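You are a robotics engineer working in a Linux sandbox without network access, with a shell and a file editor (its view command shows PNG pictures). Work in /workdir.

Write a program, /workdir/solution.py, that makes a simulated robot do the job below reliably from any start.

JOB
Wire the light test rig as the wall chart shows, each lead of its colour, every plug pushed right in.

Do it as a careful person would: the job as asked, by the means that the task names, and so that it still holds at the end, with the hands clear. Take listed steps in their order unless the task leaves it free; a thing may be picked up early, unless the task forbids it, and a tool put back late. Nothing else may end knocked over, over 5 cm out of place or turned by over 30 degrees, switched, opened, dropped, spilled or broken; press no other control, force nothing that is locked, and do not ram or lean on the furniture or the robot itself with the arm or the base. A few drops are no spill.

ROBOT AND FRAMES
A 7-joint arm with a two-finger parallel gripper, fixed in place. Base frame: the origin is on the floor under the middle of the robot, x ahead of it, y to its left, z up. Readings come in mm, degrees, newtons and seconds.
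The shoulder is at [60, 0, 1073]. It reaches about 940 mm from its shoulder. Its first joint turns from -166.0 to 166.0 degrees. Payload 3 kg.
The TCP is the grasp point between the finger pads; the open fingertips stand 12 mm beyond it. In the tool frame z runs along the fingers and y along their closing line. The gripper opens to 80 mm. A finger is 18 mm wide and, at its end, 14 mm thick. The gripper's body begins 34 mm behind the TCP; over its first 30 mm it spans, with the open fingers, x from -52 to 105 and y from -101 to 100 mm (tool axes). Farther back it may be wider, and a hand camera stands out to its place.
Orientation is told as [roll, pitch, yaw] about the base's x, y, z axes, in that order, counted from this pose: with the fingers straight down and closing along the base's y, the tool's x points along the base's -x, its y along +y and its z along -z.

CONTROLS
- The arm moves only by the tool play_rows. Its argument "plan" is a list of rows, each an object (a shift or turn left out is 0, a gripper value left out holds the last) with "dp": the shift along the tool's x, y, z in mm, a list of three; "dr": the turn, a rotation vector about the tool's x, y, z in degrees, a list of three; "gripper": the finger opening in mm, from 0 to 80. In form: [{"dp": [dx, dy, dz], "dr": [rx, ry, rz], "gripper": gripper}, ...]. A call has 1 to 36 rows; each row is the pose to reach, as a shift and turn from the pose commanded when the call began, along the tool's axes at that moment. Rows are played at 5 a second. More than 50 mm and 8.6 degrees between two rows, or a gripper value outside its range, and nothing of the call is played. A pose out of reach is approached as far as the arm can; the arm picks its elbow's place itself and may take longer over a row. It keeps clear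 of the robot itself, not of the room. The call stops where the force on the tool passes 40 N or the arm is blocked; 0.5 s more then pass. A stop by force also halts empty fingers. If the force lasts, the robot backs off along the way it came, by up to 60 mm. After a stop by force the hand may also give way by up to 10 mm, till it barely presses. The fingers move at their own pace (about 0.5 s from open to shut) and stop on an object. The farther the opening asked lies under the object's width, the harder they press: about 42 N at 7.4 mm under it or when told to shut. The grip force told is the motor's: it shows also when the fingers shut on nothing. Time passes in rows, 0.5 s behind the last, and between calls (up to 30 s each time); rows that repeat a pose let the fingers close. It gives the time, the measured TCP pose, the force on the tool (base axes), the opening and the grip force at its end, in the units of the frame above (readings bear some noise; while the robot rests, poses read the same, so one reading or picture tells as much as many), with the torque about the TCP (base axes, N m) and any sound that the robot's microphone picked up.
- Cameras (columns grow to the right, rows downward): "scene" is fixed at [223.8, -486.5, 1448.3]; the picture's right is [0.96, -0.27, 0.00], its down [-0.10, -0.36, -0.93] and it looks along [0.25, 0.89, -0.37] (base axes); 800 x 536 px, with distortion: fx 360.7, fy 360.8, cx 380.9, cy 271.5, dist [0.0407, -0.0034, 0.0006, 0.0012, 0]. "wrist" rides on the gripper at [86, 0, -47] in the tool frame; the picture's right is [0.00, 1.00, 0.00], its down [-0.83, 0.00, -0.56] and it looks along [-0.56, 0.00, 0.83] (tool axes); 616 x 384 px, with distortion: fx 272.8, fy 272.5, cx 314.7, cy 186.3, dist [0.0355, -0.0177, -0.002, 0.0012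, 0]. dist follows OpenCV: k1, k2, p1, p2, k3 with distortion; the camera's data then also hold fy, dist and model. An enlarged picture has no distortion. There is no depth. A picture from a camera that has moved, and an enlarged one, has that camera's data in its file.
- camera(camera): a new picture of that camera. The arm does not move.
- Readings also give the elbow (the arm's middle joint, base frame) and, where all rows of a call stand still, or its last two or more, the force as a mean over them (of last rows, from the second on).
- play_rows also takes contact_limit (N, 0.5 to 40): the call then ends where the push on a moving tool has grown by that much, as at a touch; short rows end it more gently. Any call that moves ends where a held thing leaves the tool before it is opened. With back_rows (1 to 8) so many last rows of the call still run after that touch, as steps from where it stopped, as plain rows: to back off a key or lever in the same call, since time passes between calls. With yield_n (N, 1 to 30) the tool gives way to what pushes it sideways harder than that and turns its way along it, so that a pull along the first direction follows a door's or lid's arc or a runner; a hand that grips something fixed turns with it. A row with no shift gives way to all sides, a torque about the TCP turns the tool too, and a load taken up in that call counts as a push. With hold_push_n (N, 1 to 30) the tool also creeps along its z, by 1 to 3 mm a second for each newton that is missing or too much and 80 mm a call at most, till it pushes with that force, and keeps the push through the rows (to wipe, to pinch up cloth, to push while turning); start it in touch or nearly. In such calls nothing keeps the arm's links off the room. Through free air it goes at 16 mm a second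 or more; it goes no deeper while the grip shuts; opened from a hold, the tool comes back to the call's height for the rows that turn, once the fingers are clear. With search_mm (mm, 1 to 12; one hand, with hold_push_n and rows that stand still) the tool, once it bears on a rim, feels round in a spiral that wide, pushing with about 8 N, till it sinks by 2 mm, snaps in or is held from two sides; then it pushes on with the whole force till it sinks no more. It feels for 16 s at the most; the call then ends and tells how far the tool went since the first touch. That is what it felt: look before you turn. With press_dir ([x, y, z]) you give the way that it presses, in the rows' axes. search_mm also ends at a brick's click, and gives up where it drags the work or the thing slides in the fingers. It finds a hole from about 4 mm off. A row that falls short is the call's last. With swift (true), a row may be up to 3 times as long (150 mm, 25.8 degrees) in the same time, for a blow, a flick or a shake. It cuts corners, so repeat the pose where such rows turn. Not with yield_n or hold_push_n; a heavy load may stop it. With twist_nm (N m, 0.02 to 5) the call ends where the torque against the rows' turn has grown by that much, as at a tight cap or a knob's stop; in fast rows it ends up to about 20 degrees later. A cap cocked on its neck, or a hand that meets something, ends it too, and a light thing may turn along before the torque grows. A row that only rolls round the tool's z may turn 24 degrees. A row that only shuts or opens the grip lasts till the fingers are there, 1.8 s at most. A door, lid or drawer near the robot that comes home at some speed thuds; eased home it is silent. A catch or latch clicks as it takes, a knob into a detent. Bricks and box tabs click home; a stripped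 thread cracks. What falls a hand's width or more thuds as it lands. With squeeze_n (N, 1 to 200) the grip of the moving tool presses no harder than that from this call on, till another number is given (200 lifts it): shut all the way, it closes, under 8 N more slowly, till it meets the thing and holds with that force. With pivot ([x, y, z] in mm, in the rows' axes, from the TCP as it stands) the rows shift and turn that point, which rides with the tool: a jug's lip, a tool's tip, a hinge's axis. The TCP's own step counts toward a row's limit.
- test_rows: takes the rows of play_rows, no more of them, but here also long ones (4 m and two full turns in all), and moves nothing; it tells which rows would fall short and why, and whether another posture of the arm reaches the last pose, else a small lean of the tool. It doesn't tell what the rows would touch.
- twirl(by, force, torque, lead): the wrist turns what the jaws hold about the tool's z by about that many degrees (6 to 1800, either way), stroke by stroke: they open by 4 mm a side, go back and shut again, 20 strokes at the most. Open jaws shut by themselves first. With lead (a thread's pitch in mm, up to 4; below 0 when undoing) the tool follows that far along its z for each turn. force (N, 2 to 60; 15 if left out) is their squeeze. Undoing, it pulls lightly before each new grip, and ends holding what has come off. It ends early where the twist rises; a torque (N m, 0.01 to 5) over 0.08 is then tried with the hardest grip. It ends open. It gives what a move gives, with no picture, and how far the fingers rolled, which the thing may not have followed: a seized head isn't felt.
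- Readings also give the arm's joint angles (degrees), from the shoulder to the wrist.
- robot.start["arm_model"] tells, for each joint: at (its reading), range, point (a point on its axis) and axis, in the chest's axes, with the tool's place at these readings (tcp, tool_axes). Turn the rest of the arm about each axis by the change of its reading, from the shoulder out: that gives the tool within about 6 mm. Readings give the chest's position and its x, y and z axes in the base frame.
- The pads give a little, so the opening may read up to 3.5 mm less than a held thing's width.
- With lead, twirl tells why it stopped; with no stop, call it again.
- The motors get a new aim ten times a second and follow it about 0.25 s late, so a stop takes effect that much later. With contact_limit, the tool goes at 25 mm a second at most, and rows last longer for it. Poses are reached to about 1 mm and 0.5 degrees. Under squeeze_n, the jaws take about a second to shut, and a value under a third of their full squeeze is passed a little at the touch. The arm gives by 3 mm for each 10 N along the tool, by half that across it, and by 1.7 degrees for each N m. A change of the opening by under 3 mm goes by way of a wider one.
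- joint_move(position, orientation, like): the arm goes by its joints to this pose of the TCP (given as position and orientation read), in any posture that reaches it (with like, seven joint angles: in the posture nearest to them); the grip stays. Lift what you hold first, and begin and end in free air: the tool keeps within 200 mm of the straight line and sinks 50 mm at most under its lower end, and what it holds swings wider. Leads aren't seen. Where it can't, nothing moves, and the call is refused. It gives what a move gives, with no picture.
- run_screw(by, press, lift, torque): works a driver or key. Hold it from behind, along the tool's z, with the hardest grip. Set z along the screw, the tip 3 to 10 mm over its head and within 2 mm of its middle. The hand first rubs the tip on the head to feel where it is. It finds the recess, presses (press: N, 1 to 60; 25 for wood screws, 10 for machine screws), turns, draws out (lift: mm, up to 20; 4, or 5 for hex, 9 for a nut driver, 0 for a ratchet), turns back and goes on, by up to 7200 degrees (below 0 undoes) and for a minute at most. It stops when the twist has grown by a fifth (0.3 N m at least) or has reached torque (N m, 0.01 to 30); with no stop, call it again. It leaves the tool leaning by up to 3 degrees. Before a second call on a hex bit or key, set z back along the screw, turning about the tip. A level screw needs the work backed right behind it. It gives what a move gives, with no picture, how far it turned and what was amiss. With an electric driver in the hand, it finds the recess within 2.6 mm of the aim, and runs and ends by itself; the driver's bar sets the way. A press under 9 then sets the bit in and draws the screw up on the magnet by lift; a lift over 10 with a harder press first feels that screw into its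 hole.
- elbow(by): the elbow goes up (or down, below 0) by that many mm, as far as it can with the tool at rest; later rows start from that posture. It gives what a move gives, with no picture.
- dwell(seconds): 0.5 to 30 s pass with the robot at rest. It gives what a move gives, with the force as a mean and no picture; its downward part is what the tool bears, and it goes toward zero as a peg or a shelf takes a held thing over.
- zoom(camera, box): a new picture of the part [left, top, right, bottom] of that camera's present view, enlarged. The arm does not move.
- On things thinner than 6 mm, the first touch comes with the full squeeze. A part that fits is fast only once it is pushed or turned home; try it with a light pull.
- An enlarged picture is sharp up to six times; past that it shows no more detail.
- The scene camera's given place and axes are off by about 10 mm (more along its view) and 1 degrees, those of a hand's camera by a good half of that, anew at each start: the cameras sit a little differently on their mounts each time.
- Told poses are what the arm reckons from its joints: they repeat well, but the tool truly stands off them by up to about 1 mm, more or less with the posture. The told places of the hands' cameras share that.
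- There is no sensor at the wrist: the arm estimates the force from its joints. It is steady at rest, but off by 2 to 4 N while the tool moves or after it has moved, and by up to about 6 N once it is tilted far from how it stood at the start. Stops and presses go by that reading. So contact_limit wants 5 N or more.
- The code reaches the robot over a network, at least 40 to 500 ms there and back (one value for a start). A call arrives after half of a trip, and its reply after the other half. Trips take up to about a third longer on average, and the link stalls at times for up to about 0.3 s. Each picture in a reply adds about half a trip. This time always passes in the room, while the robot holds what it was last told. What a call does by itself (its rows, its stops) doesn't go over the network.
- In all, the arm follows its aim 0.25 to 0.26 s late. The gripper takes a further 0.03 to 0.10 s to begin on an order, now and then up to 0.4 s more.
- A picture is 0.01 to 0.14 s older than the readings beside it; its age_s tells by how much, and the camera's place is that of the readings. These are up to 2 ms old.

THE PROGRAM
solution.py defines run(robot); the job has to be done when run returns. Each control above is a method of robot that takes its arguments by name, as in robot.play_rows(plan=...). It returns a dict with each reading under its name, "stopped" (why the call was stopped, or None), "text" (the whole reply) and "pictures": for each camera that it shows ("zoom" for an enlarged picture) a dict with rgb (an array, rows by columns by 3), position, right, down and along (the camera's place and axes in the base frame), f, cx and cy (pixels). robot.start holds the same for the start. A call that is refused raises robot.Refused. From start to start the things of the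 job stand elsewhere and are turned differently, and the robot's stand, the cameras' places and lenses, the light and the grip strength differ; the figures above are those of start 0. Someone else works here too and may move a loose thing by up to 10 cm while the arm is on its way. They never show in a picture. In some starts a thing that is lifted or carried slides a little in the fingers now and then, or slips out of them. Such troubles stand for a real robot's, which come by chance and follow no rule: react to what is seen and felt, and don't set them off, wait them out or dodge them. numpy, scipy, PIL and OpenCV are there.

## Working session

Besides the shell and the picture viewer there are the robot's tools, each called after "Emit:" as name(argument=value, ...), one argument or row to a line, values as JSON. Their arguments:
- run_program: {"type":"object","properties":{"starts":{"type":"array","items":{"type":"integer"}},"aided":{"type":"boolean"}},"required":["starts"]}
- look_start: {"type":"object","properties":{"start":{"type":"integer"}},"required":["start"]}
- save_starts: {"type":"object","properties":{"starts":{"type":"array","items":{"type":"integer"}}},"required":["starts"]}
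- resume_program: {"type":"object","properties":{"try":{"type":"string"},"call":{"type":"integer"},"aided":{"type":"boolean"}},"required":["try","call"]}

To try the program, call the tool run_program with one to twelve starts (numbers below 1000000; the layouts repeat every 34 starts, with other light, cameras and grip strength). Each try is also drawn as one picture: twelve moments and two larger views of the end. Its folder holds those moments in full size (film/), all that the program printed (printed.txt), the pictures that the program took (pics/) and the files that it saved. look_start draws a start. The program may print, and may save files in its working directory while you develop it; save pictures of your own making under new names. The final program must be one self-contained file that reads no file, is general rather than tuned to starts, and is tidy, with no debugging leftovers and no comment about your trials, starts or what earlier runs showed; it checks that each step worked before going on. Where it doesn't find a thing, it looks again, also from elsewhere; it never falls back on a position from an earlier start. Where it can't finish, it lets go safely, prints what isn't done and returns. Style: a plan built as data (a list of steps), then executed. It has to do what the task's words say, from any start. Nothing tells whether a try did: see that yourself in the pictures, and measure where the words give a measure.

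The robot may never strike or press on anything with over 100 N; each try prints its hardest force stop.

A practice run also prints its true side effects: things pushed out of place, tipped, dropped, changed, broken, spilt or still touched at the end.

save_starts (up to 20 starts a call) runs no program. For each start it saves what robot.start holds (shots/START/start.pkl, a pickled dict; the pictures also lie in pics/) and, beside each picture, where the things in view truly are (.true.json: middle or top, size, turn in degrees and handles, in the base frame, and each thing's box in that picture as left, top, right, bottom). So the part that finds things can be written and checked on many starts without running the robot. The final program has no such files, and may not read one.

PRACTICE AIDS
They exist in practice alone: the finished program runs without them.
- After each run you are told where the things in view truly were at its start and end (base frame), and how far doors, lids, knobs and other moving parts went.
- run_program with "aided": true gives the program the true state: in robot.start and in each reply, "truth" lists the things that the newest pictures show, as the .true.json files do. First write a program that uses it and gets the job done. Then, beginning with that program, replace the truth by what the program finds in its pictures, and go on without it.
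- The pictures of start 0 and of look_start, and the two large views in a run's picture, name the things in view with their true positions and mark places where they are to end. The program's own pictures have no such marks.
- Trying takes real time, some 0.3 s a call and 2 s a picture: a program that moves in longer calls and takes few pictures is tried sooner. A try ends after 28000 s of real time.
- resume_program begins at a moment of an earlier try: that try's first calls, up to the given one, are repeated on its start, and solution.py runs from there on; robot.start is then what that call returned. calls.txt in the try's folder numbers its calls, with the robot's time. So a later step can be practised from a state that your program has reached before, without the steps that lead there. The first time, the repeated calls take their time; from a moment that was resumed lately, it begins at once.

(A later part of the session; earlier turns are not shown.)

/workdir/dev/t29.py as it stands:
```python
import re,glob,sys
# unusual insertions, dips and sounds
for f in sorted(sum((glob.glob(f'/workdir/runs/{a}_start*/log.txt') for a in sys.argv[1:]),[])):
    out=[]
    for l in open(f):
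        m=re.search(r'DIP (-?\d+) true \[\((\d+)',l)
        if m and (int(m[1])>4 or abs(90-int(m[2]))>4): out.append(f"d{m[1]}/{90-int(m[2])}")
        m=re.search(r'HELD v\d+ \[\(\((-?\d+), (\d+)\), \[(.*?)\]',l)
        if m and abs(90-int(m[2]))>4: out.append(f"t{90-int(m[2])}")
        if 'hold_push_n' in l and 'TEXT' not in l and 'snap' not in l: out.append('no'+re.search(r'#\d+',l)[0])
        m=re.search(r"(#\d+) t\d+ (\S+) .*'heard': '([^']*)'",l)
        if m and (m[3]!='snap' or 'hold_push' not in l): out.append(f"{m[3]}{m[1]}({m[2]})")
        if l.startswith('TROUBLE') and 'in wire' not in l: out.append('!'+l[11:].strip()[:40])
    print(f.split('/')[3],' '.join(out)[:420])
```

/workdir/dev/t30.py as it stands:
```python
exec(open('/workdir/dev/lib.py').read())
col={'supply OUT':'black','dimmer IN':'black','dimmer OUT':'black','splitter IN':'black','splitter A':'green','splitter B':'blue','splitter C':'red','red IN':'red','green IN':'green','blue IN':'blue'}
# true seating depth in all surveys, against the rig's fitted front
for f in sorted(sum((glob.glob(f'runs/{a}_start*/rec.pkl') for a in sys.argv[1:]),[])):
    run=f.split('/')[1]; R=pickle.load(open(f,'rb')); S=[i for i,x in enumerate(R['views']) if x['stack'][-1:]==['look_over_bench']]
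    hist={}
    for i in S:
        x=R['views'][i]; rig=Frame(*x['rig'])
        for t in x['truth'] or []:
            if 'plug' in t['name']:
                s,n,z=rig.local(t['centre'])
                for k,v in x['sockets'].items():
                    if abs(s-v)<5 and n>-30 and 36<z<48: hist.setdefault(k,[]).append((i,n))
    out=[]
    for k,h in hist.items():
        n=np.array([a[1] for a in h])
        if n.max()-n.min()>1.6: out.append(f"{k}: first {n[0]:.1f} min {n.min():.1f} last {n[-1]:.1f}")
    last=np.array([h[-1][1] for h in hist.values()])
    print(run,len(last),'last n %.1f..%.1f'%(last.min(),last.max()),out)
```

```bash
cd /workdir; python3 dev/t29.py 036; python3 dev/t30.py 036; ls runs/036_start220; grep -n -i "force\|stop" runs/036_start220/log.txt | head -20
```

```text
036_start213 
036_start219 d4/5
036_start220 d0/5
036_start221 
036_start222 
036_start223 d12/13
036_start224 
036_start225 
036_start227 
036_start247 
036_start298 pop#259(pick) d8/12
036_start332 pop#258(pick)
036_start213 10 last n -13.7..-12.8 []
036_start219 10 last n -14.3..-13.2 []
036_start220 10 last n -15.0..-14.1 []
036_start221 10 last n -13.9..-13.1 []
036_start222 10 last n -14.8..-13.1 []
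036_start223 10 last n -14.6..-13.0 []
036_start224 10 last n -14.1..-13.4 []
036_start225 10 last n -13.6..-12.5 []
036_start227 10 last n -15.0..-13.6 []
036_start247 10 last n -14.5..-13.0 []
036_start298 10 last n -15.3..-14.7 []
036_start332 10 last n -14.9..-14.1 []
calls.txt
film
film.png
log.txt
pics
printed.txt
rec.pkl
solution.py
14:   #24 t43  play28 {'contact_limit': 6} at 0.7,-153.2,14.0 w19.7 f[-2.  0.  1.] q[ 38  25   7 146 -18  10  16] stopped in row 13: the force on the tool passed its limit at 40 N (the readings are from after the stop); the commanded pose is now the measured one 
36:   #45 t89 insert/push_in play13 {'contact_limit': 6} at -131.9,-24.9,49.4 w12.7 f[-4.  2. -0.] q[ 90  36 -24 126  42   9 -14] stopped in row 9: the force on the tool changed by as much as was asked; the commanded pose now lies on the row's line, as far along as the tool got 
37:   #46 t98 insert/push_in play10 {'hold_push_n': 20, 'search_mm': 5} at -132.3,-19.0,50.0 w12.7 f[-3. -9.  0.] q[ 91  36 -25 124  40  13 -10] stopped in row 10: it sank and bears again, or is held from two sides; the commanded pose is now the measured one {'the tool went since the first touch': [3.3, 4.2, 0.5], 'heard': 'snap'}
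38:      TEXT clock: 98.1 | position: [352.6, 511.7, 790.6] | orientation: [0.2, -13.7, 43.1] | ft_force: [-5.0, 0.0, 0.6] | mean force: [-8.72, -3.77, 0.11] | wrist_torque: [0.05, -0.54, -0.03] | gripper_width: 12.7 | grip_force: 35.0 | joint angles: [90.9, 36.5, -25.4, 123.6, 39.7, 13.3, -9.5] | elbow: [90.8, 247.9, 1283.0] | joints allow a turn about the tool's z of: [150.0, -270.0] | the tool went since the first touch: [3.3, 4.2, 0.5] | chest position: [-0.1, 0.0, 1073.0] | chest axes: [[1.0, 0.0, 0.0], [0.0, 1.0, 0.0], [0.0, 0.0, 1.0]] | heard: snap | stops so far: 1, the hardest at 40 N | stopped in row 10: it sank and bears again, or is held from two sides; the commanded pose is now the measured one
59:   #68 t143 insert/push_in play13 {'contact_limit': 6} at -203.5,-27.8,50.2 w13.0 f[-3.  1.  1.] q[ 93  37 -22 123  28  10   5] stopped in row 7: the force on the tool changed by as much as was asked; the commanded pose now lies on the row's line, as far along as the tool got 
60:   #69 t147 insert/push_in play10 {'hold_push_n': 20, 'search_mm': 5} at -203.4,-18.8,50.6 w13.0 f[-2. -9.  3.] q[ 93  38 -22 120  27  12   5] stopped in row 10: it sank and bears again, or is held from two sides; the commanded pose is now the measured one {'the tool went since the first touch': [4.4, 4.3, 0.2], 'heard': 'snap'}
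61:      TEXT clock: 146.6 | position: [302.5, 562.1, 791.2] | orientation: [-0.2, -14.9, 45.4] | ft_force: [-4.3, 0.2, 2.2] | mean force: [-8.17, -4.95, 2.87] | wrist_torque: [0.05, -0.24, -0.06] | gripper_width: 13.0 | grip_force: 34.9 | joint angles: [92.7, 37.5, -22.2, 120.5, 26.7, 12.4, 5.3] | elbow: [78.9, 254.1, 1276.9] | joints allow a turn about the tool's z of: [140.0, -280.0] | the tool went since the first touch: [4.4, 4.3, 0.2] | chest position: [-0.1, -0.1, 1073.0] | chest axes: [[1.0, 0.0, 0.0], [0.0, 1.0, 0.0001], [0.0, -0.0001, 1.0]] | heard: snap | stops so far: 1, the hardest at 40 N | stopped in row 10: it sank and bears again, or is held from two sides; the commanded pose is now the measured one
84:   #93 t200 insert/push_in play13 {'contact_limit': 6} at -255.6,-25.5,49.5 w12.7 f[-4.  3. -2.] q[112  46 -37 115  50  19  -4] stopped in row 8: the force on the tool changed by as much as was asked; the commanded pose now lies on the row's line, as far along as the tool got 
85:   #94 t209 insert/push_in play10 {'hold_push_n': 20, 'search_mm': 5} at -255.6,-19.8,50.1 w12.7 f[-5. -8.  0.] q[111  46 -36 114  47  21  -3] stopped in row 10: it sank and bears again, or is held from two sides; the commanded pose is now the measured one {'the tool went since the first touch': [3.9, 3.8, 0.2], 'heard': 'snap'}
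86:      TEXT clock: 209.2 | position: [264.9, 598.3, 790.7] | orientation: [-0.1, -14.9, 45.2] | ft_force: [-4.1, 0.4, -0.1] | mean force: [-9.44, -2.54, 0.18] | wrist_torque: [0.01, -0.31, -0.07] | gripper_width: 12.7 | grip_force: 35.1 | joint angles: [111.0, 46.0, -36.4, 113.6, 47.4, 21.1, -2.6] | elbow: [8.0, 273.1, 1244.9] | joints allow a turn about the tool's z of: [130.0, -280.0] | the tool went since the first touch: [3.9, 3.8, 0.2] | chest position: [-0.1, 0.0, 1073.0] | chest axes: [[1.0, 0.0, 0.0], [0.0, 1.0, 0.0001], [0.0, -0.0001, 1.0]] | heard: snap | stops so far: 1, the hardest at 40 N | stopped in row 10: it sank and bears again, or is held from two sides; the commanded pose is now the measured one
109:   #118 t259 insert/push_in play13 {'contact_limit': 6} at -339.7,-29.3,49.6 w12.7 f[-3.  0.  0.] q[116  50 -37 107  42  24  11] stopped in row 6: the force on the tool changed by as much as was asked; the commanded pose now lies on the row's line, as far along as the tool got 
110:   #119 t263 insert/push_in play10 {'hold_push_n': 20, 'search_mm': 5} at -339.9,-20.0,50.2 w12.7 f[-2. -9.  1.] q[115  51 -37 104  40  26  11] stopped in row 10: it sank and bears again, or is held from two sides; the commanded pose is now the measured one {'the tool went since the first touch': [4.7, 4.7, 0.6], 'heard': 'snap'}
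111:      TEXT clock: 263.4 | position: [205.2, 657.8, 790.8] | orientation: [-0.5, -14.8, 45.0] | ft_force: [-2.1, 2.3, -1.1] | mean force: [-8.05, -4.79, 1.09] | wrist_torque: [-0.14, -0.21, -0.07] | gripper_width: 12.7 | grip_force: 35.1 | joint angles: [115.1, 51.0, -37.2, 104.1, 40.5, 26.5, 11.3] | elbow: [-16.0, 280.9, 1220.8] | joints allow a turn about the tool's z of: [120.0, -280.0] | the tool went since the first touch: [4.7, 4.7, 0.6] | chest position: [-0.1, 0.1, 1073.0] | chest axes: [[1.0, -0.0001, 0.0], [0.0001, 1.0, 0.0], [0.0, 0.0, 1.0]] | heard: snap | stops so far: 1, the hardest at 40 N | stopped in row 10: it sank and bears again, or is held from two sides; the commanded pose is now the measured one
150:   #160 t347 insert/push_in play13 {'contact_limit': 6} at 0.1,-27.0,49.9 w13.0 f[-4. -1. -1.] q[ 48  29  -1 133  -3   2   5] stopped in row 7: the force on the tool changed by as much as was asked; the commanded pose now lies on the row's line, as far along as the tool got 
151:   #161 t351 insert/push_in play10 {'hold_push_n': 20, 'search_mm': 5} at 0.3,-18.8,50.4 w12.7 f[ -3. -10.   0.] q[ 47  30   0 131  -3   4   5] stopped in row 10: it sank and bears again, or is held from two sides; the commanded pose is now the measured one {'the tool went since the first touch': [4.8, 4.5, 0.5], 'heard': 'snap'}
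152:      TEXT clock: 351.1 | position: [446.4, 418.0, 791.0] | orientation: [0.1, -15.0, 45.0] | ft_force: [-2.9, 0.8, 0.3] | mean force: [-9.55, -4.62, 0.1] | wrist_torque: [-0.07, -0.28, -0.04] | gripper_width: 12.7 | grip_force: 35.1 | joint angles: [47.2, 30.0, -0.4, 131.2, -2.9, 3.8, 4.9] | elbow: [216.1, 167.8, 1305.0] | joints allow a turn about the tool's z of: [170.0, -260.0] | the tool went since the first touch: [4.8, 4.5, 0.5] | chest position: [-0.1, -0.1, 1073.0] | chest axes: [[1.0, 0.0, 0.0], [0.0, 1.0, 0.0001], [0.0, -0.0001, 1.0]] | heard: snap | stops so far: 1, the hardest at 40 N | stopped in row 10: it sank and bears again, or is held from two sides; the commanded pose is now the measured one
172:   #182 t389 insert/push_in play13 {'contact_limit': 6} at 92.3,-24.2,50.0 w12.7 f[-2.  2. -1.] q[ 48  31  -5 130  36   5 -36] stopped in row 9: the force on the tool changed by as much as was asked; the commanded pose now lies on the row's line, as far along as the tool got 
173:   #183 t397 insert/push_in play10 {'hold_push_n': 20, 'search_mm': 5} at 92.8,-18.5,50.2 w12.7 f[-3. -8.  1.] q[ 47  31  -5 128  34   8 -36] stopped in row 10: it sank and bears again, or is held from two sides; the commanded pose is now the measured one {'the tool went since the first touch': [4.1, 3.7, 0.1], 'heard': 'snap'}
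174:      TEXT clock: 397.2 | position: [512.0, 352.8, 790.8] | orientation: [1.4, -14.4, 44.9] | ft_force: [-2.2, 1.5, 1.4] | mean force: [-7.68, -2.98, 0.88] | wrist_torque: [-0.17, -0.24, -0.19] | gripper_width: 12.7 | grip_force: 35.2 | joint angles: [47.2, 30.8, -5.4, 128.0, 34.2, 8.3, -35.5] | elbow: [224.1, 165.0, 1302.0] | joints allow a turn about the tool's z of: [180.0, -250.0] | the tool went since the first touch: [4.1, 3.7, 0.1] | chest position: [0.0, 0.0, 1073.0] | chest axes: [[1.0, 0.0, 0.0], [0.0, 1.0, 0.0], [0.0, 0.0, 1.0]] | heard: snap | stops so far: 1, the hardest at 40 N | stopped in row 10: it sank and bears again, or is held from two sides; the commanded pose is now the measured one
195:   #205 t443 insert/push_in play13 {'contact_limit': 6} at -43.9,-26.1,53.5 w12.7 f[-5.  3. -2.] q[ 54  29  -3 133  -9   2  15] stopped in row 8: the force on the tool changed by as much as was asked; the commanded pose now lies on the row's line, as far along as the tool got 
```

```bash
cd /workdir; cat src/00_head.py src/10_arm.py src/60_job.py
```

```text
"""Wire the light test rig as its wall chart shows.

Lengths are in mm and angles in degrees. The rig frame has s along the row of boxes (to the
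right), n toward the wall (0 at the boxes' fronts) and z up from the bench. A heading is the way
that a plug's tip, or the hand camera's view, points when seen from above.
"""
import itertools
from collections import Counter
from contextlib import suppress
from dataclasses import dataclass, replace
from functools import partial
from typing import Callable

import cv2
import numpy as np
from scipy import ndimage, optimize
from scipy.spatial.transform import Rotation

UP = np.array([0.0, 0.0, 1.0])
COLOURS = ("red", "green", "blue", "black")

# The rig's build: places of the sockets along s, and the spans of its boxes.
SOCKETS = {"supply OUT": -340.0, "dimmer IN": -256.0, "dimmer OUT": -204.0, "splitter IN": -132.0,
           "splitter A": -88.0, "splitter B": -44.0, "splitter C": 0.0,
           "red IN": 92.0, "green IN": 187.0, "blue IN": 282.0}
SOCKET_Z = 42.0
BOX_DEPTH, WALL = 80.0, 120.0
BENCH_LEFT, BENCH_RIGHT, BENCH_FRONT = -418, 382, -328
USUAL_BENCH_HEIGHT = 740.0
PLUG_LENGTH, PLUG_BODY, PLUG_RADIUS = 48.0, 28.0, 7.0
CABLE_LENGTHS = {"red": 405.0, "green": 405.0, "blue": 405.0, "black": 315.0}
CABLE_STEP = 5.0


class Trouble(Exception):
    """A step did not work."""


def bearing(heading):
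    return np.array([np.cos(np.radians(heading)), np.sin(np.radians(heading)), 0.0])


def heading_of(vector):
    return float(np.degrees(np.arctan2(vector[1], vector[0])))


def wrap(angle):
    return (angle + 180.0) % 360.0 - 180.0


def unit(vector):
    return vector / np.linalg.norm(vector, axis=-1, keepdims=True)


def disc(radius):
    reach = int(np.ceil(radius))
    y, x = np.mgrid[-reach:reach + 1, -reach:reach + 1]
    return (np.hypot(x, y) <= radius).astype(np.uint8)


def corners(low, high):
    return np.array(list(itertools.product(*zip(low, high))), float)


@dataclass
class Frame:
    """An upright frame: s to the right of its heading, n along it, z up."""
    origin: np.ndarray
    heading: float

    @property
    def axes(self):
        return np.array([bearing(self.heading - 90), bearing(self.heading), UP])

    def world(self, s, n, z):
        return self.origin + np.stack(np.broadcast_arrays(s, n, z), -1) @ self.axes

    def local(self, points):
        return (np.asarray(points) - self.origin) @ self.axes.T

    def at(self, spots, z):
        return self.world(np.real(spots), np.imag(spots), z)

    def heading_of(self, way):
        return self.heading + float(np.angle(way / 1j, deg=True))

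    def spot_of(self, points):
        return self.local(points) @ (1, 1j, 0)


# ---------------------------------------------------------------- the arm

TOOL_DOWN = np.diag([-1.0, 1.0, -1.0])
WRIST_BACK, WRIST_IN = 207.0, 88.0    # the wrist's middle lies behind the TCP, and in toward the shoulder
STRETCH_RANGE = (225.0, 705.0)        # from the shoulder to the wrist, with the elbow folded and straight


@dataclass
class Pose:
    """A pose of the hand. With a lean above 0 the fingers point ahead and the camera is low.

    The heading is not wrapped, so that the difference of two poses tells which way to turn.
    """
    place: np.ndarray
    heading: float
    lean: float = 0.0

    @property
    def axes(self):
        return Rotation.from_euler("ZY", [self.heading, -self.lean], degrees=True).as_matrix() @ TOOL_DOWN

    def shifted(self, by):
        return Pose(self.place + by, self.heading, self.lean)

    def toward(self, other, step=40.0, turn=7.0):
        """The poses on the straight way to another one."""
        shift, swing, tilt = other.place - self.place, other.heading - self.heading, other.lean - self.lean
        count = int(np.ceil(max(np.linalg.norm(shift) / step, np.hypot(swing, tilt) / turn, 1)))
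        return [Pose(self.place + shift * t, self.heading + swing * t, self.lean + tilt * t)
                for t in np.arange(1, count + 1) / count]


class Arm:
    """Moves the hand through poses and keeps the newest readings."""

    def __init__(self, robot):
        self.robot = robot
        self.shoulder = np.array(robot.start["chest position"]) + robot.start["arm_model"]["point"][0]
        self.take(robot.start)

    def take(self, reply):
        self.reply = reply
        self.joints = np.array(reply["joint angles"], float)
        self.width = float(reply["gripper_width"])
        self.force = np.array(reply.get("mean force", reply["ft_force"]), float)
        self.axes = Rotation.from_euler("xyz", reply["orientation"], degrees=True).as_matrix() @ TOOL_DOWN
        place, ahead = np.array(reply["position"], float), heading_of(self.axes[:, 1]) - 90
        wound = self.azimuth(place) - self.joints[4] * np.cos(np.radians(self.joints[5])) - self.joints[6]
        lean = np.degrees(np.arctan2(self.axes[:, 2] @ bearing(ahead), -self.axes[2, 2]))
        self.pose = Pose(place, wound + wrap(ahead - wound), float(lean))
        return reply

    def azimuth(self, place):
        return heading_of(place - self.shoulder)

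    def stretch(self, pose):
        """How far the wrist would stand from the shoulder."""
        joint = pose.place - WRIST_BACK * pose.axes[:, 2]
        return np.linalg.norm(joint - WRIST_IN * bearing(self.azimuth(joint)) - self.shoulder)

    def stands_at(self, pose):
        return np.linalg.norm(self.pose.place - pose.place) < 4 and abs(self.pose.heading - pose.heading) < 2.5

    def rows(self, poses):
        return [{"dp": (self.axes.T @ (pose.place - self.pose.place)).tolist(),
                 "dr": Rotation.from_matrix(self.axes.T @ pose.axes).as_rotvec(degrees=True).tolist()}
                for pose in poses]

    def play(self, rows, **options):
        try:
            return self.take(self.robot.play_rows(plan=rows, **options))
        except self.robot.Refused as refusal:
            raise Trouble(f"a move was refused: {refusal}") from refusal

    def move(self, *waypoints, opening=None, step=40.0, turn=7.0, **options):
        """Go through the waypoints and settle; tells whether the last one was reached."""
        poses = []
        for before, after in zip((self.pose,) + waypoints, waypoints):
            poses += before.toward(after, step, turn)
        while poses:
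            swing = np.cumsum(np.abs(np.diff([self.pose.heading] + [pose.heading for pose in poses])))
            count = min(34, int(np.sum(swing < 165)))
            part, poses = poses[:count], poses[count:]
            rows = self.rows(part if poses else part + part[-1:] * 2)
            if opening is not None:
                rows[0]["gripper"] = opening
            stopped = self.play(rows, **options)["stopped"]
            if not stopped and not self.stands_at(part[-1]):
                rest = self.pose.toward(part[-1], step, turn)[:34]
                stopped = self.play(self.rows(rest + rest[-1:] * 2), **options)["stopped"]
            if stopped or not self.stands_at(part[-1]):
                return False
        return True

    def go(self, *waypoints, **options):
        if not self.move(*waypoints, **options):
            raise Trouble("the hand did not get where it was sent")

    def grip(self, opening):
        self.play([{"gripper": float(opening)}] * 4)
        return self.width

    def straighten(self):
        """Bring an elbow that has swung aside back over the arm. The hand must be in free air."""
        if abs(self.joints[2]) > 30:
            azimuth = self.azimuth(self.pose.place)
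            like = [azimuth, 0, 0, self.joints[3], 0, self.joints[5], azimuth - self.pose.heading]
            with suppress(self.robot.Refused):
                self.take(self.robot.joint_move(position=self.reply["position"], orientation=self.reply["orientation"],
                                                like=[float(angle) for angle in like]))


# ---------------------------------------------------------------- the job

SEATED_OUT = 12.5                     # how far a seated plug's middle stands before the boxes
CARRY_OUT, CARRY_Z, CLEAR_Z = 170.0, 115.0, 165.0
PLAINLY_SEEN = 0.8                    # the likeness of a seated plug whose rear no cable hides
SHIFT_COST, STUCK_COST = 1.5, 40.0
MOVES_PER_LEAD, ROUNDS = 8, 3

# Places of the hand camera in the rig frame, with its turn from the rig's heading and its tilt.
SOCKET_LOOKS = [(120, -170, 215, 0, 44), (-130, -170, 215, 0, 44), (-290, -170, 215, -40, 42),
                (-100, -150, 225, -40, 25), (170, -150, 225, 40, 25), (-60, -150, 215, 40, 42)]
CHART_LOOKS = [(-40, -190, 330, 0, 70), (0, -210, 290, 0, 76), (-90, -220, 340, 0, 66)]
BENCH_LOOKS = [(-260, -172, 380, 0, 12), (-20, -172, 380, 0, 12), (220, -172, 380, 0, 12)]
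# How far the camera stands behind a plug, its height and its tilt; the later ones suit plugs near the robot.
CLOSE_LOOKS = [(18, 225, 26), (55, 222, 35), (90, 210, 44)]
SIDE_STEPS = (135, -135, 95, -95)
# The tries to push a held plug in: how far it is taken to dip, and how far out and how high it is carried first.
# A long, low way draws its own cable from before the socket.
PUSH_TRIES = [(0, CARRY_OUT, CARRY_Z), (0, 280, 70), (9, 280, 70)]


@dataclass
class Move:
    """One plug's way toward its goal. Its cable ends at the anchor; its lead's sockets lie `span` apart."""
    plug: Plug
    goal: Plug
    anchor: complex
    span: float = 0.0
    swing: float = 0.0
    cost: float = 0.0
    grasp: Grasp = None
    plugs_in: bool = False


@dataclass
class Effort:
    """What a lead has taken since one of its plugs last went in."""
    shifts: int = 0
    misses: tuple = ()
    trouble: Trouble = None


class Wiring:
    """What is known of the rig and its leads, and the ways to look at them and to handle them."""

    def __init__(self, robot):
        self.robot, self.arm = robot, Arm(robot)
        self.eye, self.rest = Eye(self.arm), self.arm.pose
        self.rig = self.survey = self.held = None
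        self.sockets, self.sightings, self.leads, self.twins = dict(SOCKETS), [], [], Twins()
        self.ends, self.filled, self.presses, self.fresh, self.effort = {}, set(), Counter(), False, Effort()

    # ---- looking

    def look_at_pose(self, pose):
        too_far = max(self.arm.stretch(pose) + 15 - STRETCH_RANGE[1], 0)
        self.arm.go(pose.shifted(-too_far * bearing(self.arm.azimuth(pose.place))), opening=80)
        self.arm.straighten()
        return self.eye.look()

    def look_from(self, s, n, z, turn, tilt):
        return self.look_at_pose(self.eye.pose_for(self.rig.world(s, n, z), self.rig.heading + turn, tilt))

    def room_views(self):
        yield from (View(picture) for picture in self.robot.start["pictures"].values())
        for azimuth in (70, 25, -20, -65):
            place = self.arm.shoulder + 380 * bearing(azimuth) + 80 * UP
            yield self.look_at_pose(self.eye.pose_for(place, azimuth, 45))
            yield View(self.robot.camera(camera="scene")["pictures"]["scene"])

    def find_rig(self):
        for view in self.room_views():
            for self.rig in rig_guesses(view, self.arm.shoulder)[:1]:
                closer = rig_guesses(self.look_from(SOCKETS["green IN"], -230, 340, 0, 40), self.arm.shoulder)
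                if closer:
                    self.rig = replace(closer[0], heading=wrap(closer[0].heading))
                    return
        raise Trouble("the rig is not to be seen")

    def fit_rig(self, height, doubt):
        level = replace(self.rig, origin=np.r_[self.rig.origin[:2], height])
        self.rig, self.sockets, self.eye.mount, misfit = adjust(self.sightings, level, self.eye.mount, doubt)
        return misfit

    def find_sockets(self):
        for look in SOCKET_LOOKS * 2:
            view = self.look_from(*look)
            frames, slack, least = ([self.rig], 25, 4) if self.sightings else (frames_about(self.rig), 60, 5)
            marks = max((socket_marks(view, frame, slack) for frame in frames), key=len)
            if len(marks) >= least:
                self.sightings.append((view, marks))
                if self.fit_rig(USUAL_BENCH_HEIGHT, 5) > 1:
                    self.sightings.clear()
                if len(self.sightings) >= len(SOCKET_LOOKS):
                    return
        if len(self.sightings) < 3:
            raise Trouble("the sockets are not to be made out")

    def read_chart(self):
        for look in CHART_LOOKS:
            self.leads = sorted(charted_leads(self.look_from(*look), self.rig),
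                                key=lambda lead: SOCKETS[lead.sockets[1]])
            if self.leads:
                return
        raise Trouble("the chart is not to be read")

    def look_over_bench(self, aside=0.0):
        near = self.rig.spot_of(self.arm.pose.place).real
        looks = BENCH_LOOKS if near < BENCH_LOOKS[1][0] else BENCH_LOOKS[::-1]
        seats = [self.seated(lead.colour, socket) for lead in self.leads for socket in lead.sockets
                 if socket in self.filled]
        self.survey = Survey([TopView(self.look_from(s + aside, *rest), self.rig) for s, *rest in looks], seats)
        for colour in {lead.colour for lead in self.leads}:
            self.sort_ends([lead for lead in self.leads if lead.colour == colour])
        self.fresh = True

    def sort_ends(self, leads):
        """Share the likeliest plugs of one colour out among the chart's leads of that colour."""
        ends = sorted((plug for plug in self.survey.inserted + self.survey.loose if plug.colour == leads[0].colour),
                      key=lambda plug: -plug.likeness - 0.4 * bool(plug.socket))[:2 * len(leads)]
        groups = [ends] * len(leads)
        if len(leads) == 2 and ends:
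            groups = self.twins.pairs(ends, self.survey.top_over(np.mean([end.spot for end in ends])))
            groups.sort(key=lambda group: sum(end.spot.real / len(group) for end in group))
        shares = [dict(zip(leads, order)) for order in itertools.permutations(groups)]
        self.ends.update(min(shares, key=lambda share: sum(end.socket not in (None, *lead.sockets)
                                                           for lead in leads for end in share[lead])))

    def feel_bench(self):
        """Touch a free spot of the bench: its height settles those of the plugs and the sockets."""
        self.look_over_bench()
        spots = np.add.outer(np.arange(-250, 200, 10.0), 1j * np.arange(BENCH_FRONT + 35, -100, 10.0)).ravel()
        spot = spots[np.argmax(np.minimum(self.survey.read(self.survey.room, spots), 70) - np.abs(spots + 150j) / 20)]
        touch = Pose(self.rig.at(spot, FINGER_REACH), self.rig.heading)
        self.arm.go(touch.shifted(100 * UP), touch.shifted(10 * UP), opening=20)
        reached = self.arm.move(touch.shifted(-8 * UP), step=0.7, contact_limit=6)
        height = self.arm.pose.place[2] - FINGER_REACH
        self.arm.go(touch.shifted(100 * UP))
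        if reached or abs(height - self.rig.origin[2]) > 6:
            raise Trouble("the bench was not felt where it was seen")
< truncated lines 343-376 >
... threat(*pair) for pair in itertools.permutations(self.leads, 2)}
        return min(itertools.permutations(self.leads),
                   key=lambda order: sum(threats[pair] for pair in itertools.combinations(order, 2)))

    def planner(self, close_survey=None):
        return Planner(self.arm, self.rig, self.survey, close_survey, self.effort.misses)

    def rate(self, planner, move, effort):
        """Settle a move's grasp. The more often the lead has been shifted, the tighter a grasp may be."""
        swing = natural_swing(move.plug, move.goal.spot - 40j, move.anchor)
        shift_cost = SHIFT_COST * (1 + effort.shifts)
        direct = planner.for_plugging(move.plug, swing, 1 + move.span / 100)
        options = [(direct.cost, direct, True) if direct else (STUCK_COST, None, False)]
        if not direct or direct.cost > shift_cost:
            shift = planner.for_shifting(move.plug, swing)
            options += [(shift_cost + shift.cost, shift, False)] if shift else []
        cost, grasp, plugs_in = min(options, key=lambda option: option[0])
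        return replace(move, cost=cost, swing=swing, grasp=grasp, plugs_in=plugs_in)

    def blocker(self, lead):
        """The seated plug of another lead whose cable is seen across an empty socket of this one, or None."""
        found = []
        for socket in set(lead.sockets) - {plug.socket for plug in self.survey.inserted}:
            place = self.sockets[socket]
            colours = colours_before(self.survey.top_over(place).view, self.rig, place)
            found += [(abs(plug.spot - place) / CABLE_LENGTHS[plug.colour], plug) for plug in self.survey.inserted
                      if plug.colour in colours and plug not in self.ends[lead]]
        return next((plug for along, plug in sorted(found, key=lambda hit: hit[0]) if along < 0.5), None)

    def mending_move(self, lead):
        """A move for a plug that sits amiss, or None. One that stands out is pressed home; if it is
        jammed, in a wrong socket or in this lead's way, it is drawn out.
        """
        blocker = self.blocker(lead)
        for other, plug in ((other, plug) for other in self.leads for plug in self.ends[other] if plug.socket):
            loose = other is lead and self.stands_out(plug)
            jammed = loose and self.presses[plug.socket] and plug.likeness > PLAINLY_SEEN
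            unwanted = jammed or plug is blocker or plug.socket not in other.sockets
            if loose or unwanted:
                plug.spot = complex(self.sockets[plug.socket], min(plug.spot.imag - 2, -SEATED_OUT))
                mate = next((end for end in self.ends[other] if end is not plug), plug)
                grasp = Grasp(plug, 1, PLUGGING_LEAN, PLUGGING_ALONG, gap=4.0)
                return Move(plug, plug, mate.tail, grasp=grasp, plugs_in=not unwanted)
        return None

    def choose_move(self, lead):
        """The handiest move that brings one of the lead's loose plugs toward its socket."""
        planner, ends, options = self.planner(), self.ends[lead], []
        goals = [self.seated(lead.colour, socket) for socket in lead.sockets]
        span = abs(goals[1].spot - goals[0].spot)
        for plug, (goal, other) in itertools.product(ends, itertools.permutations(goals)):
            mate = next((end for end in ends if end is not plug), other)
            if plug.socket or mate.socket == goal.socket:
                continue
            move, later = self.rate(planner, Move(plug, goal, mate.tail, span), self.effort), 0.6
            stretch = abs(mate.tail - goal.tail)
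            if not mate.socket and stretch < CABLE_LENGTHS[lead.colour] - 50:
                later = min(self.rate(planner, Move(mate, other, goal.tail, span), Effort()).cost, 5)
            options.append((move.cost + 0.8 * later + stretch / 2000, move))
        if not options:
            raise Trouble("a plug is not to be seen")
        return min(options, key=lambda option: option[0])[1]

    def look_closer(self, move):
        """Look at the plug from near by, with the wrist already wound, and settle the move."""
        plug, grasp, heading = move.plug, move.grasp, self.planner().pose(move.grasp).heading
        rear = grasp.piece.spot + grasp.way * min(((plug.spot - grasp.piece.spot) / grasp.way).real, 0)
        poses = [self.eye.pose_for(self.rig.at(rear - back * grasp.way, z), heading, tilt)
                 for back, z, tilt in CLOSE_LOOKS]
        pose = max(poses, key=lambda pose: min(self.arm.stretch(pose), 310))
        top = TopView(self.look_at_pose(pose), self.rig)
        seen = top.fit(plug.colour, plug.spot)
        if seen.likeness < 0.45 or abs(seen.spot - plug.spot) > 12 or abs(seen.way - plug.way) > 0.4:
            raise Trouble("the plug no longer lies where it was seen")
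        plug.spot, plug.way = seen.spot, seen.way
        planner = self.planner(Survey([top], []))
        move = self.rate(planner, move, self.effort)
        if move.plugs_in:
            move.grasp.plug = replace(plug, dip=self.look_from_aside(planner, pose, top, plug))
        return planner, move

    def look_from_aside(self, planner, pose, top, plug):
        """How far the plug dips; a slight dip does no harm and is taken as none."""
        left = bearing(pose.heading + 90)
        poses = [aside for aside in (pose.shifted(step * left) for step in SIDE_STEPS)
                 if planner.reachable(aside) and planner.clear(aside.shifted(25 * self.rig.axes[1] - 25 * UP), 80)]
        dip = top.dip(TopView(self.look_at_pose(poses[0]), self.rig), plug) if poses else 0
        return min(dip, 24) if dip > 4 else 0

    # ---- handling

    def rise(self):
        """Take the empty hand up; just above the plugs it opens wide, so that nothing stays wedged in it."""
        start, (_, n, z) = self.arm.pose, self.rig.local(self.arm.pose.place)
        if z < CLEAR_Z - 5:
            back = -self.rig.axes[1] * np.clip(n + 50, 0, 30)
            self.arm.go(start.shifted(0.4 * back + 18 * UP))
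            self.arm.grip(np.clip(self.arm.width, PLUG_LENGTH + 6, 80))
            self.arm.go(start.shifted(back + 45 * UP), start.shifted(back + (CLEAR_Z - z) * UP))

    def take_hold(self, planner, grasp):
        """Grip a plug or its cable, and tell the grasp that came of it. Fingers that meet a cable stay above it."""
        pose = planner.pose(grasp)
        self.arm.go(pose.shifted(HOVER * UP), pose.shifted(24 * UP), opening=grasp.opening, step=30)
        self.arm.move(pose, step=3, contact_limit=7)
        short = self.arm.pose.place[2] - pose.place[2]
        if short > 1.5:
            if grasp.lift + short > RAISED or grasp.on_cable:
                raise Trouble("a finger came down on something")
            grasp = replace(grasp, lift=RAISED)
            self.arm.go(planner.pose(grasp))
        if not grasp.fits(self.arm.grip(0)):
            raise Trouble(f"the fingers closed to {self.arm.width:.1f} mm, not on what they were to grip")
        return grasp

    def pick(self, planner, move):
        grasp = self.take_hold(planner, move.grasp)
        self.held, out = replace(move, grasp=grasp), planner.way_out(grasp)
        start = planner.pose(grasp).shifted(0 if grasp.plug.socket else 2 * UP)
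        self.arm.go(start, start.shifted(out), start.shifted(out + (14 if grasp.on_cable else 30) * UP),
                    step=5 if grasp.plug.socket else 12)
        self.check_hold()
        self.filled.discard(grasp.plug.socket)

    def check_hold(self):
        if not self.held.grasp.fits(self.arm.width):
            raise Trouble("the lead slipped in the fingers")

    def carry(self, goal, out=CARRY_OUT, height=CARRY_Z):
        """Turn the held plug over the open bench, with slack in its cable, and bring it over a pose."""
        def within_reach(spot):
            reach = max(CABLE_LENGTHS[move.plug.colour] - 100, abs(there - move.anchor))
            return move.anchor + (spot - move.anchor) * min(1, reach / abs(spot - move.anchor))

        move, start = self.held, self.arm.pose
        here, there = (self.rig.spot_of(pose.place) for pose in (start, goal))
        middle = within_reach(complex((here + there).real / 2, min((here + there).imag / 2, -out)))
        self.arm.go(replace(start, place=self.rig.at(within_reach(here), height)),
                    Pose(self.rig.at(middle, height), start.heading + 0.7 * (goal.heading - start.heading), goal.lean),
                    replace(goal, place=self.rig.at(there, height)), step=25)
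        self.check_hold()

    def lay_down(self):
        planner, move = self.planner(), self.held
        laid = planner.dragged_out(move) if move.grasp.on_cable else planner.laid_for_plugging(move)
        pose = planner.pose(laid)
        self.twins.note(move.plug, laid.plug)
        if not laid.on_cable:
            self.carry(pose)
        self.arm.go(pose.shifted(18 * UP), step=12 if laid.on_cable else 25)
        self.arm.move(pose.shifted(0.5 * UP), step=3, contact_limit=7)
        self.let_go()

    def let_go(self):
        self.arm.grip(np.clip(self.arm.width + 10, 2 * PLUG_RADIUS + 10, 80))
        self.held = None
        self.rise()

    def push(self, force, **options):
        """Push toward the boxes; tells whether a plug was heard to snap in."""
        inward = self.arm.axes.T @ self.rig.axes[1]
        reply = self.arm.play([{}] * 10, hold_push_n=force, press_dir=inward.tolist(), **options)
        return "snap" in reply.get("heard", "")

    def push_in(self, dip, out, height):
        """Bring the held plug to its socket and feel it in; tells whether it snapped in."""
        inward = self.rig.axes[1]
        home = self.planner().pose(self.held.grasp.holding(replace(self.held.goal, dip=-dip)))
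        self.carry(home.shifted(-65 * inward), out, height)
        self.arm.go(home.shifted(-35 * inward + 20 * UP), home.shifted(-22 * inward), step=15)
        self.arm.move(home.shifted(4 * inward), step=2.5, contact_limit=6)
        early = "snap" in self.arm.reply.get("heard", "")
        if self.push(20, search_mm=5) or early or self.push(26, search_mm=5):
            return True
        self.arm.go(home.shifted(-45 * inward), step=10)
        return False

    def press_home(self, planner, move):
        self.presses[move.plug.socket] += 1
        self.take_hold(planner, move.grasp)
        self.push(20)
        self.let_go()

    def insert(self):
        if not any(self.push_in(*attempt) for attempt in PUSH_TRIES):
            raise Trouble("the plug did not snap in")
        self.filled.add(self.held.goal.socket)
        self.presses[self.held.goal.socket] = 0
        self.twins.note(self.held.plug, self.held.goal)
        self.let_go()

    def lower(self):
        """Bring whatever the fingers have caught down over the open bench, so that it does not fall."""
        s, n, z = self.rig.local(self.arm.pose.place)
        if z > 40 and self.arm.width > CABLE_WIDTHS[0]:
            self.arm.move(*(replace(self.arm.pose, place=self.rig.world(s, min(n, -130), height))
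                            for height in (z, 35)), step=10, contact_limit=12)

    def recover(self):
        """Free the hand after a trouble; what it still holds is laid on the bench."""
        with suppress(Trouble):
            if self.held:
                self.check_hold()
                self.lay_down()
        with suppress(Trouble):
            if self.held:
                self.twins.note(self.held.plug, None)
                self.lower()
        with suppress(Trouble):
            self.let_go()

    def withdraw(self):
        self.arm.go(self.rest, opening=80)

    def wire(self, lead):
        """Move the lead's plugs until both are seen in their sockets."""
        self.effort = Effort()
        for count in range(MOVES_PER_LEAD + 1):
            move = None
            try:
                if not self.fresh:
                    self.look_over_bench(aside=(35, 0, -35)[count % 3] if self.effort.trouble else 0)
                if self.is_wired(lead):
                    return
                if count == MOVES_PER_LEAD:
                    break
                self.fresh = False
                planner, move = self.planner(), self.mending_move(lead) or self.choose_move(lead)
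                if move.grasp and not move.plug.socket:
                    planner, move = self.look_closer(move)
                if not move.grasp:
                    raise Trouble("the hand has no room at the plug")
                if move.plugs_in and move.plug.socket:
                    self.press_home(planner, move)
                elif move.plugs_in:
                    self.pick(planner, move)
                    self.insert()
                else:
                    self.pick(planner, move)
                    self.lay_down()
                self.effort = Effort(0 if move.plugs_in else self.effort.shifts + 1)
            except Trouble as trouble:
                print(f"{lead}: {trouble}; looking again")
                missed = (move.grasp,) if move and move.grasp else ()
                self.effort = Effort(self.effort.shifts, self.effort.misses + missed, trouble)
                self.recover()
        raise Trouble("its plugs are not both in their sockets")


# ---------------------------------------------------------------- the plan

@dataclass
class Step:
    """An entry of the plan. Its action raises Trouble unless it sees or feels that it has worked."""
    aim: str
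    action: Callable
    tries: int = 1
    vital: bool = False


def preparation_plan(job):
    return [Step("find the rig", job.find_rig, 2, vital=True),
            Step("locate the sockets", job.find_sockets, 2, vital=True),
            Step("read the chart", job.read_chart, 2, vital=True),
            Step("feel the bench's height", job.feel_bench, 3, vital=True)]


def wiring_plan(job):
    """The later rounds check each lead again, and mend what was left undone or has been disturbed."""
    return [*(Step(f"plug in the {lead}", partial(job.wire, lead)) for lead in job.handiest_order() * ROUNDS),
            Step("draw the hand back", job.withdraw, 2)]


def execute(plan, job):
    """Carry the steps out in turn; tells whether all the vital ones worked."""
    for step in plan:
        for _ in range(step.tries):
            try:
                step.action()
                break
            except Trouble as trouble:
                print(f"Could not {step.aim}: {trouble}")
                if job.rig:
                    job.recover()
        else:
            if step.vital:
                return False
    return True


def run(robot):
    job = Wiring(robot)
    if not execute(preparation_plan(job), job):
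        print("Not done: no lead is wired.")
        return
    execute(wiring_plan(job), job)
    undone = [str(lead) for lead in job.leads if not job.is_wired(lead)]
    print(f"Not done: the {', the '.join(undone)}." if undone else "The rig is wired as the chart shows.")
```

```bash
cd /workdir; sed -n 1,22p runs/036_start220/log.txt | cut -c1-330; cat runs/036_start220/printed.txt; sed -n 20,32p runs/036_start220/calls.txt | cut -c1-250; ls runs/036_start220/pics | head -40
```

```text
   #1 t2  play9  at 188.5,-140.4,302.7 w79.9 f[-4.  1. -0.] q[ 38 -15 -16 141  -2  48 -22]  
   #3 t5  play7  at 119.9,-78.3,183.6 w79.9 f[-3.  1. -1.] q[ 44   4 -10 142   5  25 -14]  
   #5 t10  play9  at -128.6,-77.7,184.9 w79.9 f[-3.  1. -1.] q[ 59   7   3 137  -7  27  23]  
   #7 t13  play8  at -231.3,-100.5,182.2 w79.9 f[-3.  0. -0.] q[ 74  12  -1 128 -12  38  78]  
   #9 t15  play7  at -50.2,-92.2,164.7 w79.9 f[-3. -1.  0.] q[ 55  10  -4 132  11  45  39]  
   #11 t20  play14  at 121.4,-90.8,165.3 w79.9 f[-2.  1. -0.] q[ 41  10  -5 131  -8  44 -43]  
   #13 t22  play8  at -118.3,-80.1,180.6 w79.9 f[-2. -1.  0.] q[ 51   7   9 137   4  29 -29]  
   #15 t26  play9  at -38.8,-94.3,343.3 w79.9 f[-6.  0. -0.] q[ 40 -21  13 153  -1  12   9]  
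   #17 t29 look_over_bench play11  at -258.4,-109.7,305.2 w79.9 f[-1.  2. -1.] q[ 48  16  26 101   4  84  29]  
   #19 t32 look_over_bench play8  at -19.7,-109.9,304.8 w79.9 f[-2.  1. -1.] q[ 33   3  17 116   1  83   4]  
   #21 t35 look_over_bench play9  at 221.0,-109.0,304.9 w79.9 f[-3.  0. -0.] q[ 20   9   5 108  -8  84 -17]  
SURVEY v10 k(-284,-169)@-147:1.45 k(-241,-140)@-146:1.41 k(-214,-214)@178:1.45 k(-164,-214)@180:1.47 r(-116,-221)@-164:1.36 r(-66,-205)@-161:1.34 g(124,-271)@168:1.48 g(173,-282)@169:1.47 b(206,-155)@-146:1.35 b(248,-126)@-142:1.36 | IN | TW 42 67 
   #23 t40  play13  at 0.9,-153.7,21.8 w19.7 f[-2. -1. -0.] q[ 37  23   8 147 -17  11  16]  
   #24 t43  play28 {'contact_limit': 6} at 0.7,-153.2,14.0 w19.7 f[-2.  0.  1.] q[ 38  25   7 146 -18  10  16] stopped in row 13: the force on the tool passed its limit at 40 N (the readings are from after the stop); the commanded pose is now the measured one 
   #25 t45  play5  at -0.5,-153.2,112.1 w19.7 f[-3. -0. -2.] q[ 30   7  17 150  -6  24   7]  
   #26 t48 look_over_bench play10  at 221.8,-111.3,304.2 w79.9 f[-2.  1. -2.] q[ 17   9   8 109  -8  84 -17]  
   #28 t51 look_over_bench play9  at -20.0,-109.3,304.2 w79.9 f[ 0. -1. -1.] q[ 30   4  20 116   0  83   5]  
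   #30 t53 look_over_bench play8  at -258.5,-110.6,305.4 w79.9 f[-1.  1. -2.] q[ 44  16  31 102   3  84  30]  
   #31 t55 look_over_bench join0 {'position': [198.6, 536.2, 1046.0], 'orientation': [0.0, 22.2, 44.9], 'like': [75.49707033498873, 0.0, 0.0, 101.5, 0.0, 83.8, 30.597070334988715]} at -258.6,-110.9,305.6 w79.9 f[-1.  0. -3.] q[ 71  14   1 101  10  84  24]  
SURVEY v13 k(-284,-168)@-147:1.44 k(-241,-139)@-146:1.37 k(-214,-213)@179:1.44 k(-164,-213)@-178:1.41 r(-116,-220)@-164:1.37 r(-67,-203)@-160:1.35 g(123,-269)@165:1.46 g(173,-281)@169:1.46 b(206,-155)@-146:1.35 b(248,-125)@-142:1.35 | IN | TW 15 16 
RIG Frame(origin=array([459.53272581, 431.49751938, 740.58979395]), heading=np.float64(44.97199835493998)) [-0.    2.65 -6.89  0.01  0.38  0.16]
NOTE order ['splitter IN', 'dimmer IN', 'red IN', 'blue IN', 'green IN']
The rig is wired as the chart shows.
20 32.1 s camera
21 34.8 s play_rows
22 35.0 s camera
23 39.7 s play_rows
24 42.9 s play_rows
25 44.7 s play_rows
26 47.7 s play_rows
27 48.0 s camera
28 50.6 s play_rows
29 50.8 s camera
30 53.4 s play_rows
31 55.1 s joint_move
32 55.3 s camera
000_scene.json
000_scene.png
000_wrist.json
000_wrist.png
002_wrist.json
002_wrist.png
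004_wrist.json
004_wrist.png
007_wrist.json
007_wrist.png
010_wrist.json
010_wrist.png
012_wrist.json
012_wrist.png
015_wrist.json
015_wrist.png
017_wrist.json
017_wrist.png
020_wrist.json
020_wrist.png
022_wrist.json
022_wrist.png
025_wrist.json
025_wrist.png
027_wrist.json
027_wrist.png
034_wrist.json
034_wrist.png
036_wrist.json
036_wrist.png
040_wrist.json
040_wrist.png
044_wrist.json
044_wrist.png
046_wrist.json
046_wrist.png
068_wrist.json
068_wrist.png
071_wrist.json
071_wrist.png
```

```bash
cd /workdir; grep -n "def feel_bench" -A52 src/60_job.py; cat dev/extra2.py
```

```text
129:    def feel_bench(self):
130-        """Touch a free spot of the bench: its height settles those of the plugs and the sockets."""
131-        self.look_over_bench()
132-        spots = np.add.outer(np.arange(-250, 200, 10.0), 1j * np.arange(BENCH_FRONT + 35, -100, 10.0)).ravel()
133-        spot = spots[np.argmax(np.minimum(self.survey.read(self.survey.room, spots), 70) - np.abs(spots + 150j) / 20)]
134-        touch = Pose(self.rig.at(spot, FINGER_REACH), self.rig.heading)
135-        self.arm.go(touch.shifted(100 * UP), touch.shifted(10 * UP), opening=20)
136-        reached = self.arm.move(touch.shifted(-8 * UP), step=0.7, contact_limit=6)
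137-        height = self.arm.pose.place[2] - FINGER_REACH
138-        self.arm.go(touch.shifted(100 * UP))
139-        if reached or abs(height - self.rig.origin[2]) > 6:
140-            raise Trouble("the bench was not felt where it was seen")
141-        self.fit_rig(height, 0.1)
142-        self.look_over_bench()
143-
144-    # ---- choosing
145-
146-    def seated(self, colour, socket):
147-        """A plug as it stands when pushed right into a socket."""
148-        return Plug(colour, complex(self.sockets[socket], -SEATED_OUT), 1j, socket=socket)
149-
150-    def stands_out(self, plug):
151-        """Whether a plug is not as deep in as the others. A half-hidden one is trusted more with each press."""
152-        presses = self.presses[plug.socket]
153-        leeway = 1.75 + 0.7 * (min(presses, 1) if plug.likeness > PLAINLY_SEEN else presses)
154-        return np.median([other.spot.imag for other in self.survey.inserted]) - plug.spot.imag >= leeway
155-
156-    def is_wired(self, lead):
157-        return sum(plug.socket in lead.sockets and not self.stands_out(plug) for plug in self.ends[lead]) == 2
158-
159-    def handiest_order(self):
160-        """The order in which a lead is least likely to be in the way of another one's plugs."""
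161-        def threat(lead, later):
162-            """What a wired lead would cover of a later one, and how far that one hems it in now."""
163-            left, right = (self.seated(lead.colour, socket).tail for socket in lead.sockets)
164-            span = abs(right - left)
165-            depth = 0.42 * np.sqrt(CABLE_LENGTHS[lead.colour] ** 2 - span ** 2)
166-            spots = np.array([plug.spot for plug in self.ends[later]], complex) - (left + right) / 2
167-            bight = np.hypot(spots.real / (span / 2 + 15), spots.imag / depth)
168-            hemmed = sum(min(planner.in_the_way(Grasp(plug, 1, PLUGGING_LEAN, PLUGGING_ALONG)) / 10, 1)
169-                         for plug in self.ends[lead]
170-                         if any(abs(plug.spot - other.spot) < 130 for other in self.ends[later]))
171-            return np.clip(1 - np.abs(spots) * (1 - 1 / bight) / 70, 0, 1).sum() + hemmed
172-
173-        planner = self.planner()
174-        threats = {pair: threat(*pair) for pair in itertools.permutations(self.leads, 2)}
175-        return min(itertools.permutations(self.leads),
176-                   key=lambda order: sum(threats[pair] for pair in itertools.combinations(order, 2)))
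177-
178-    def planner(self, close_survey=None):
179-        return Planner(self.arm, self.rig, self.survey, close_survey, self.effort.misses)
180-
181-    def rate(self, planner, move, effort):
traced(Wiring,'blocker',lambda job,r,*a: r and log('BLOCKER',_plug(r),r.socket))
traced(Wiring,'mending_move',lambda job,m,*a: m and a_move(job,m,None))
```

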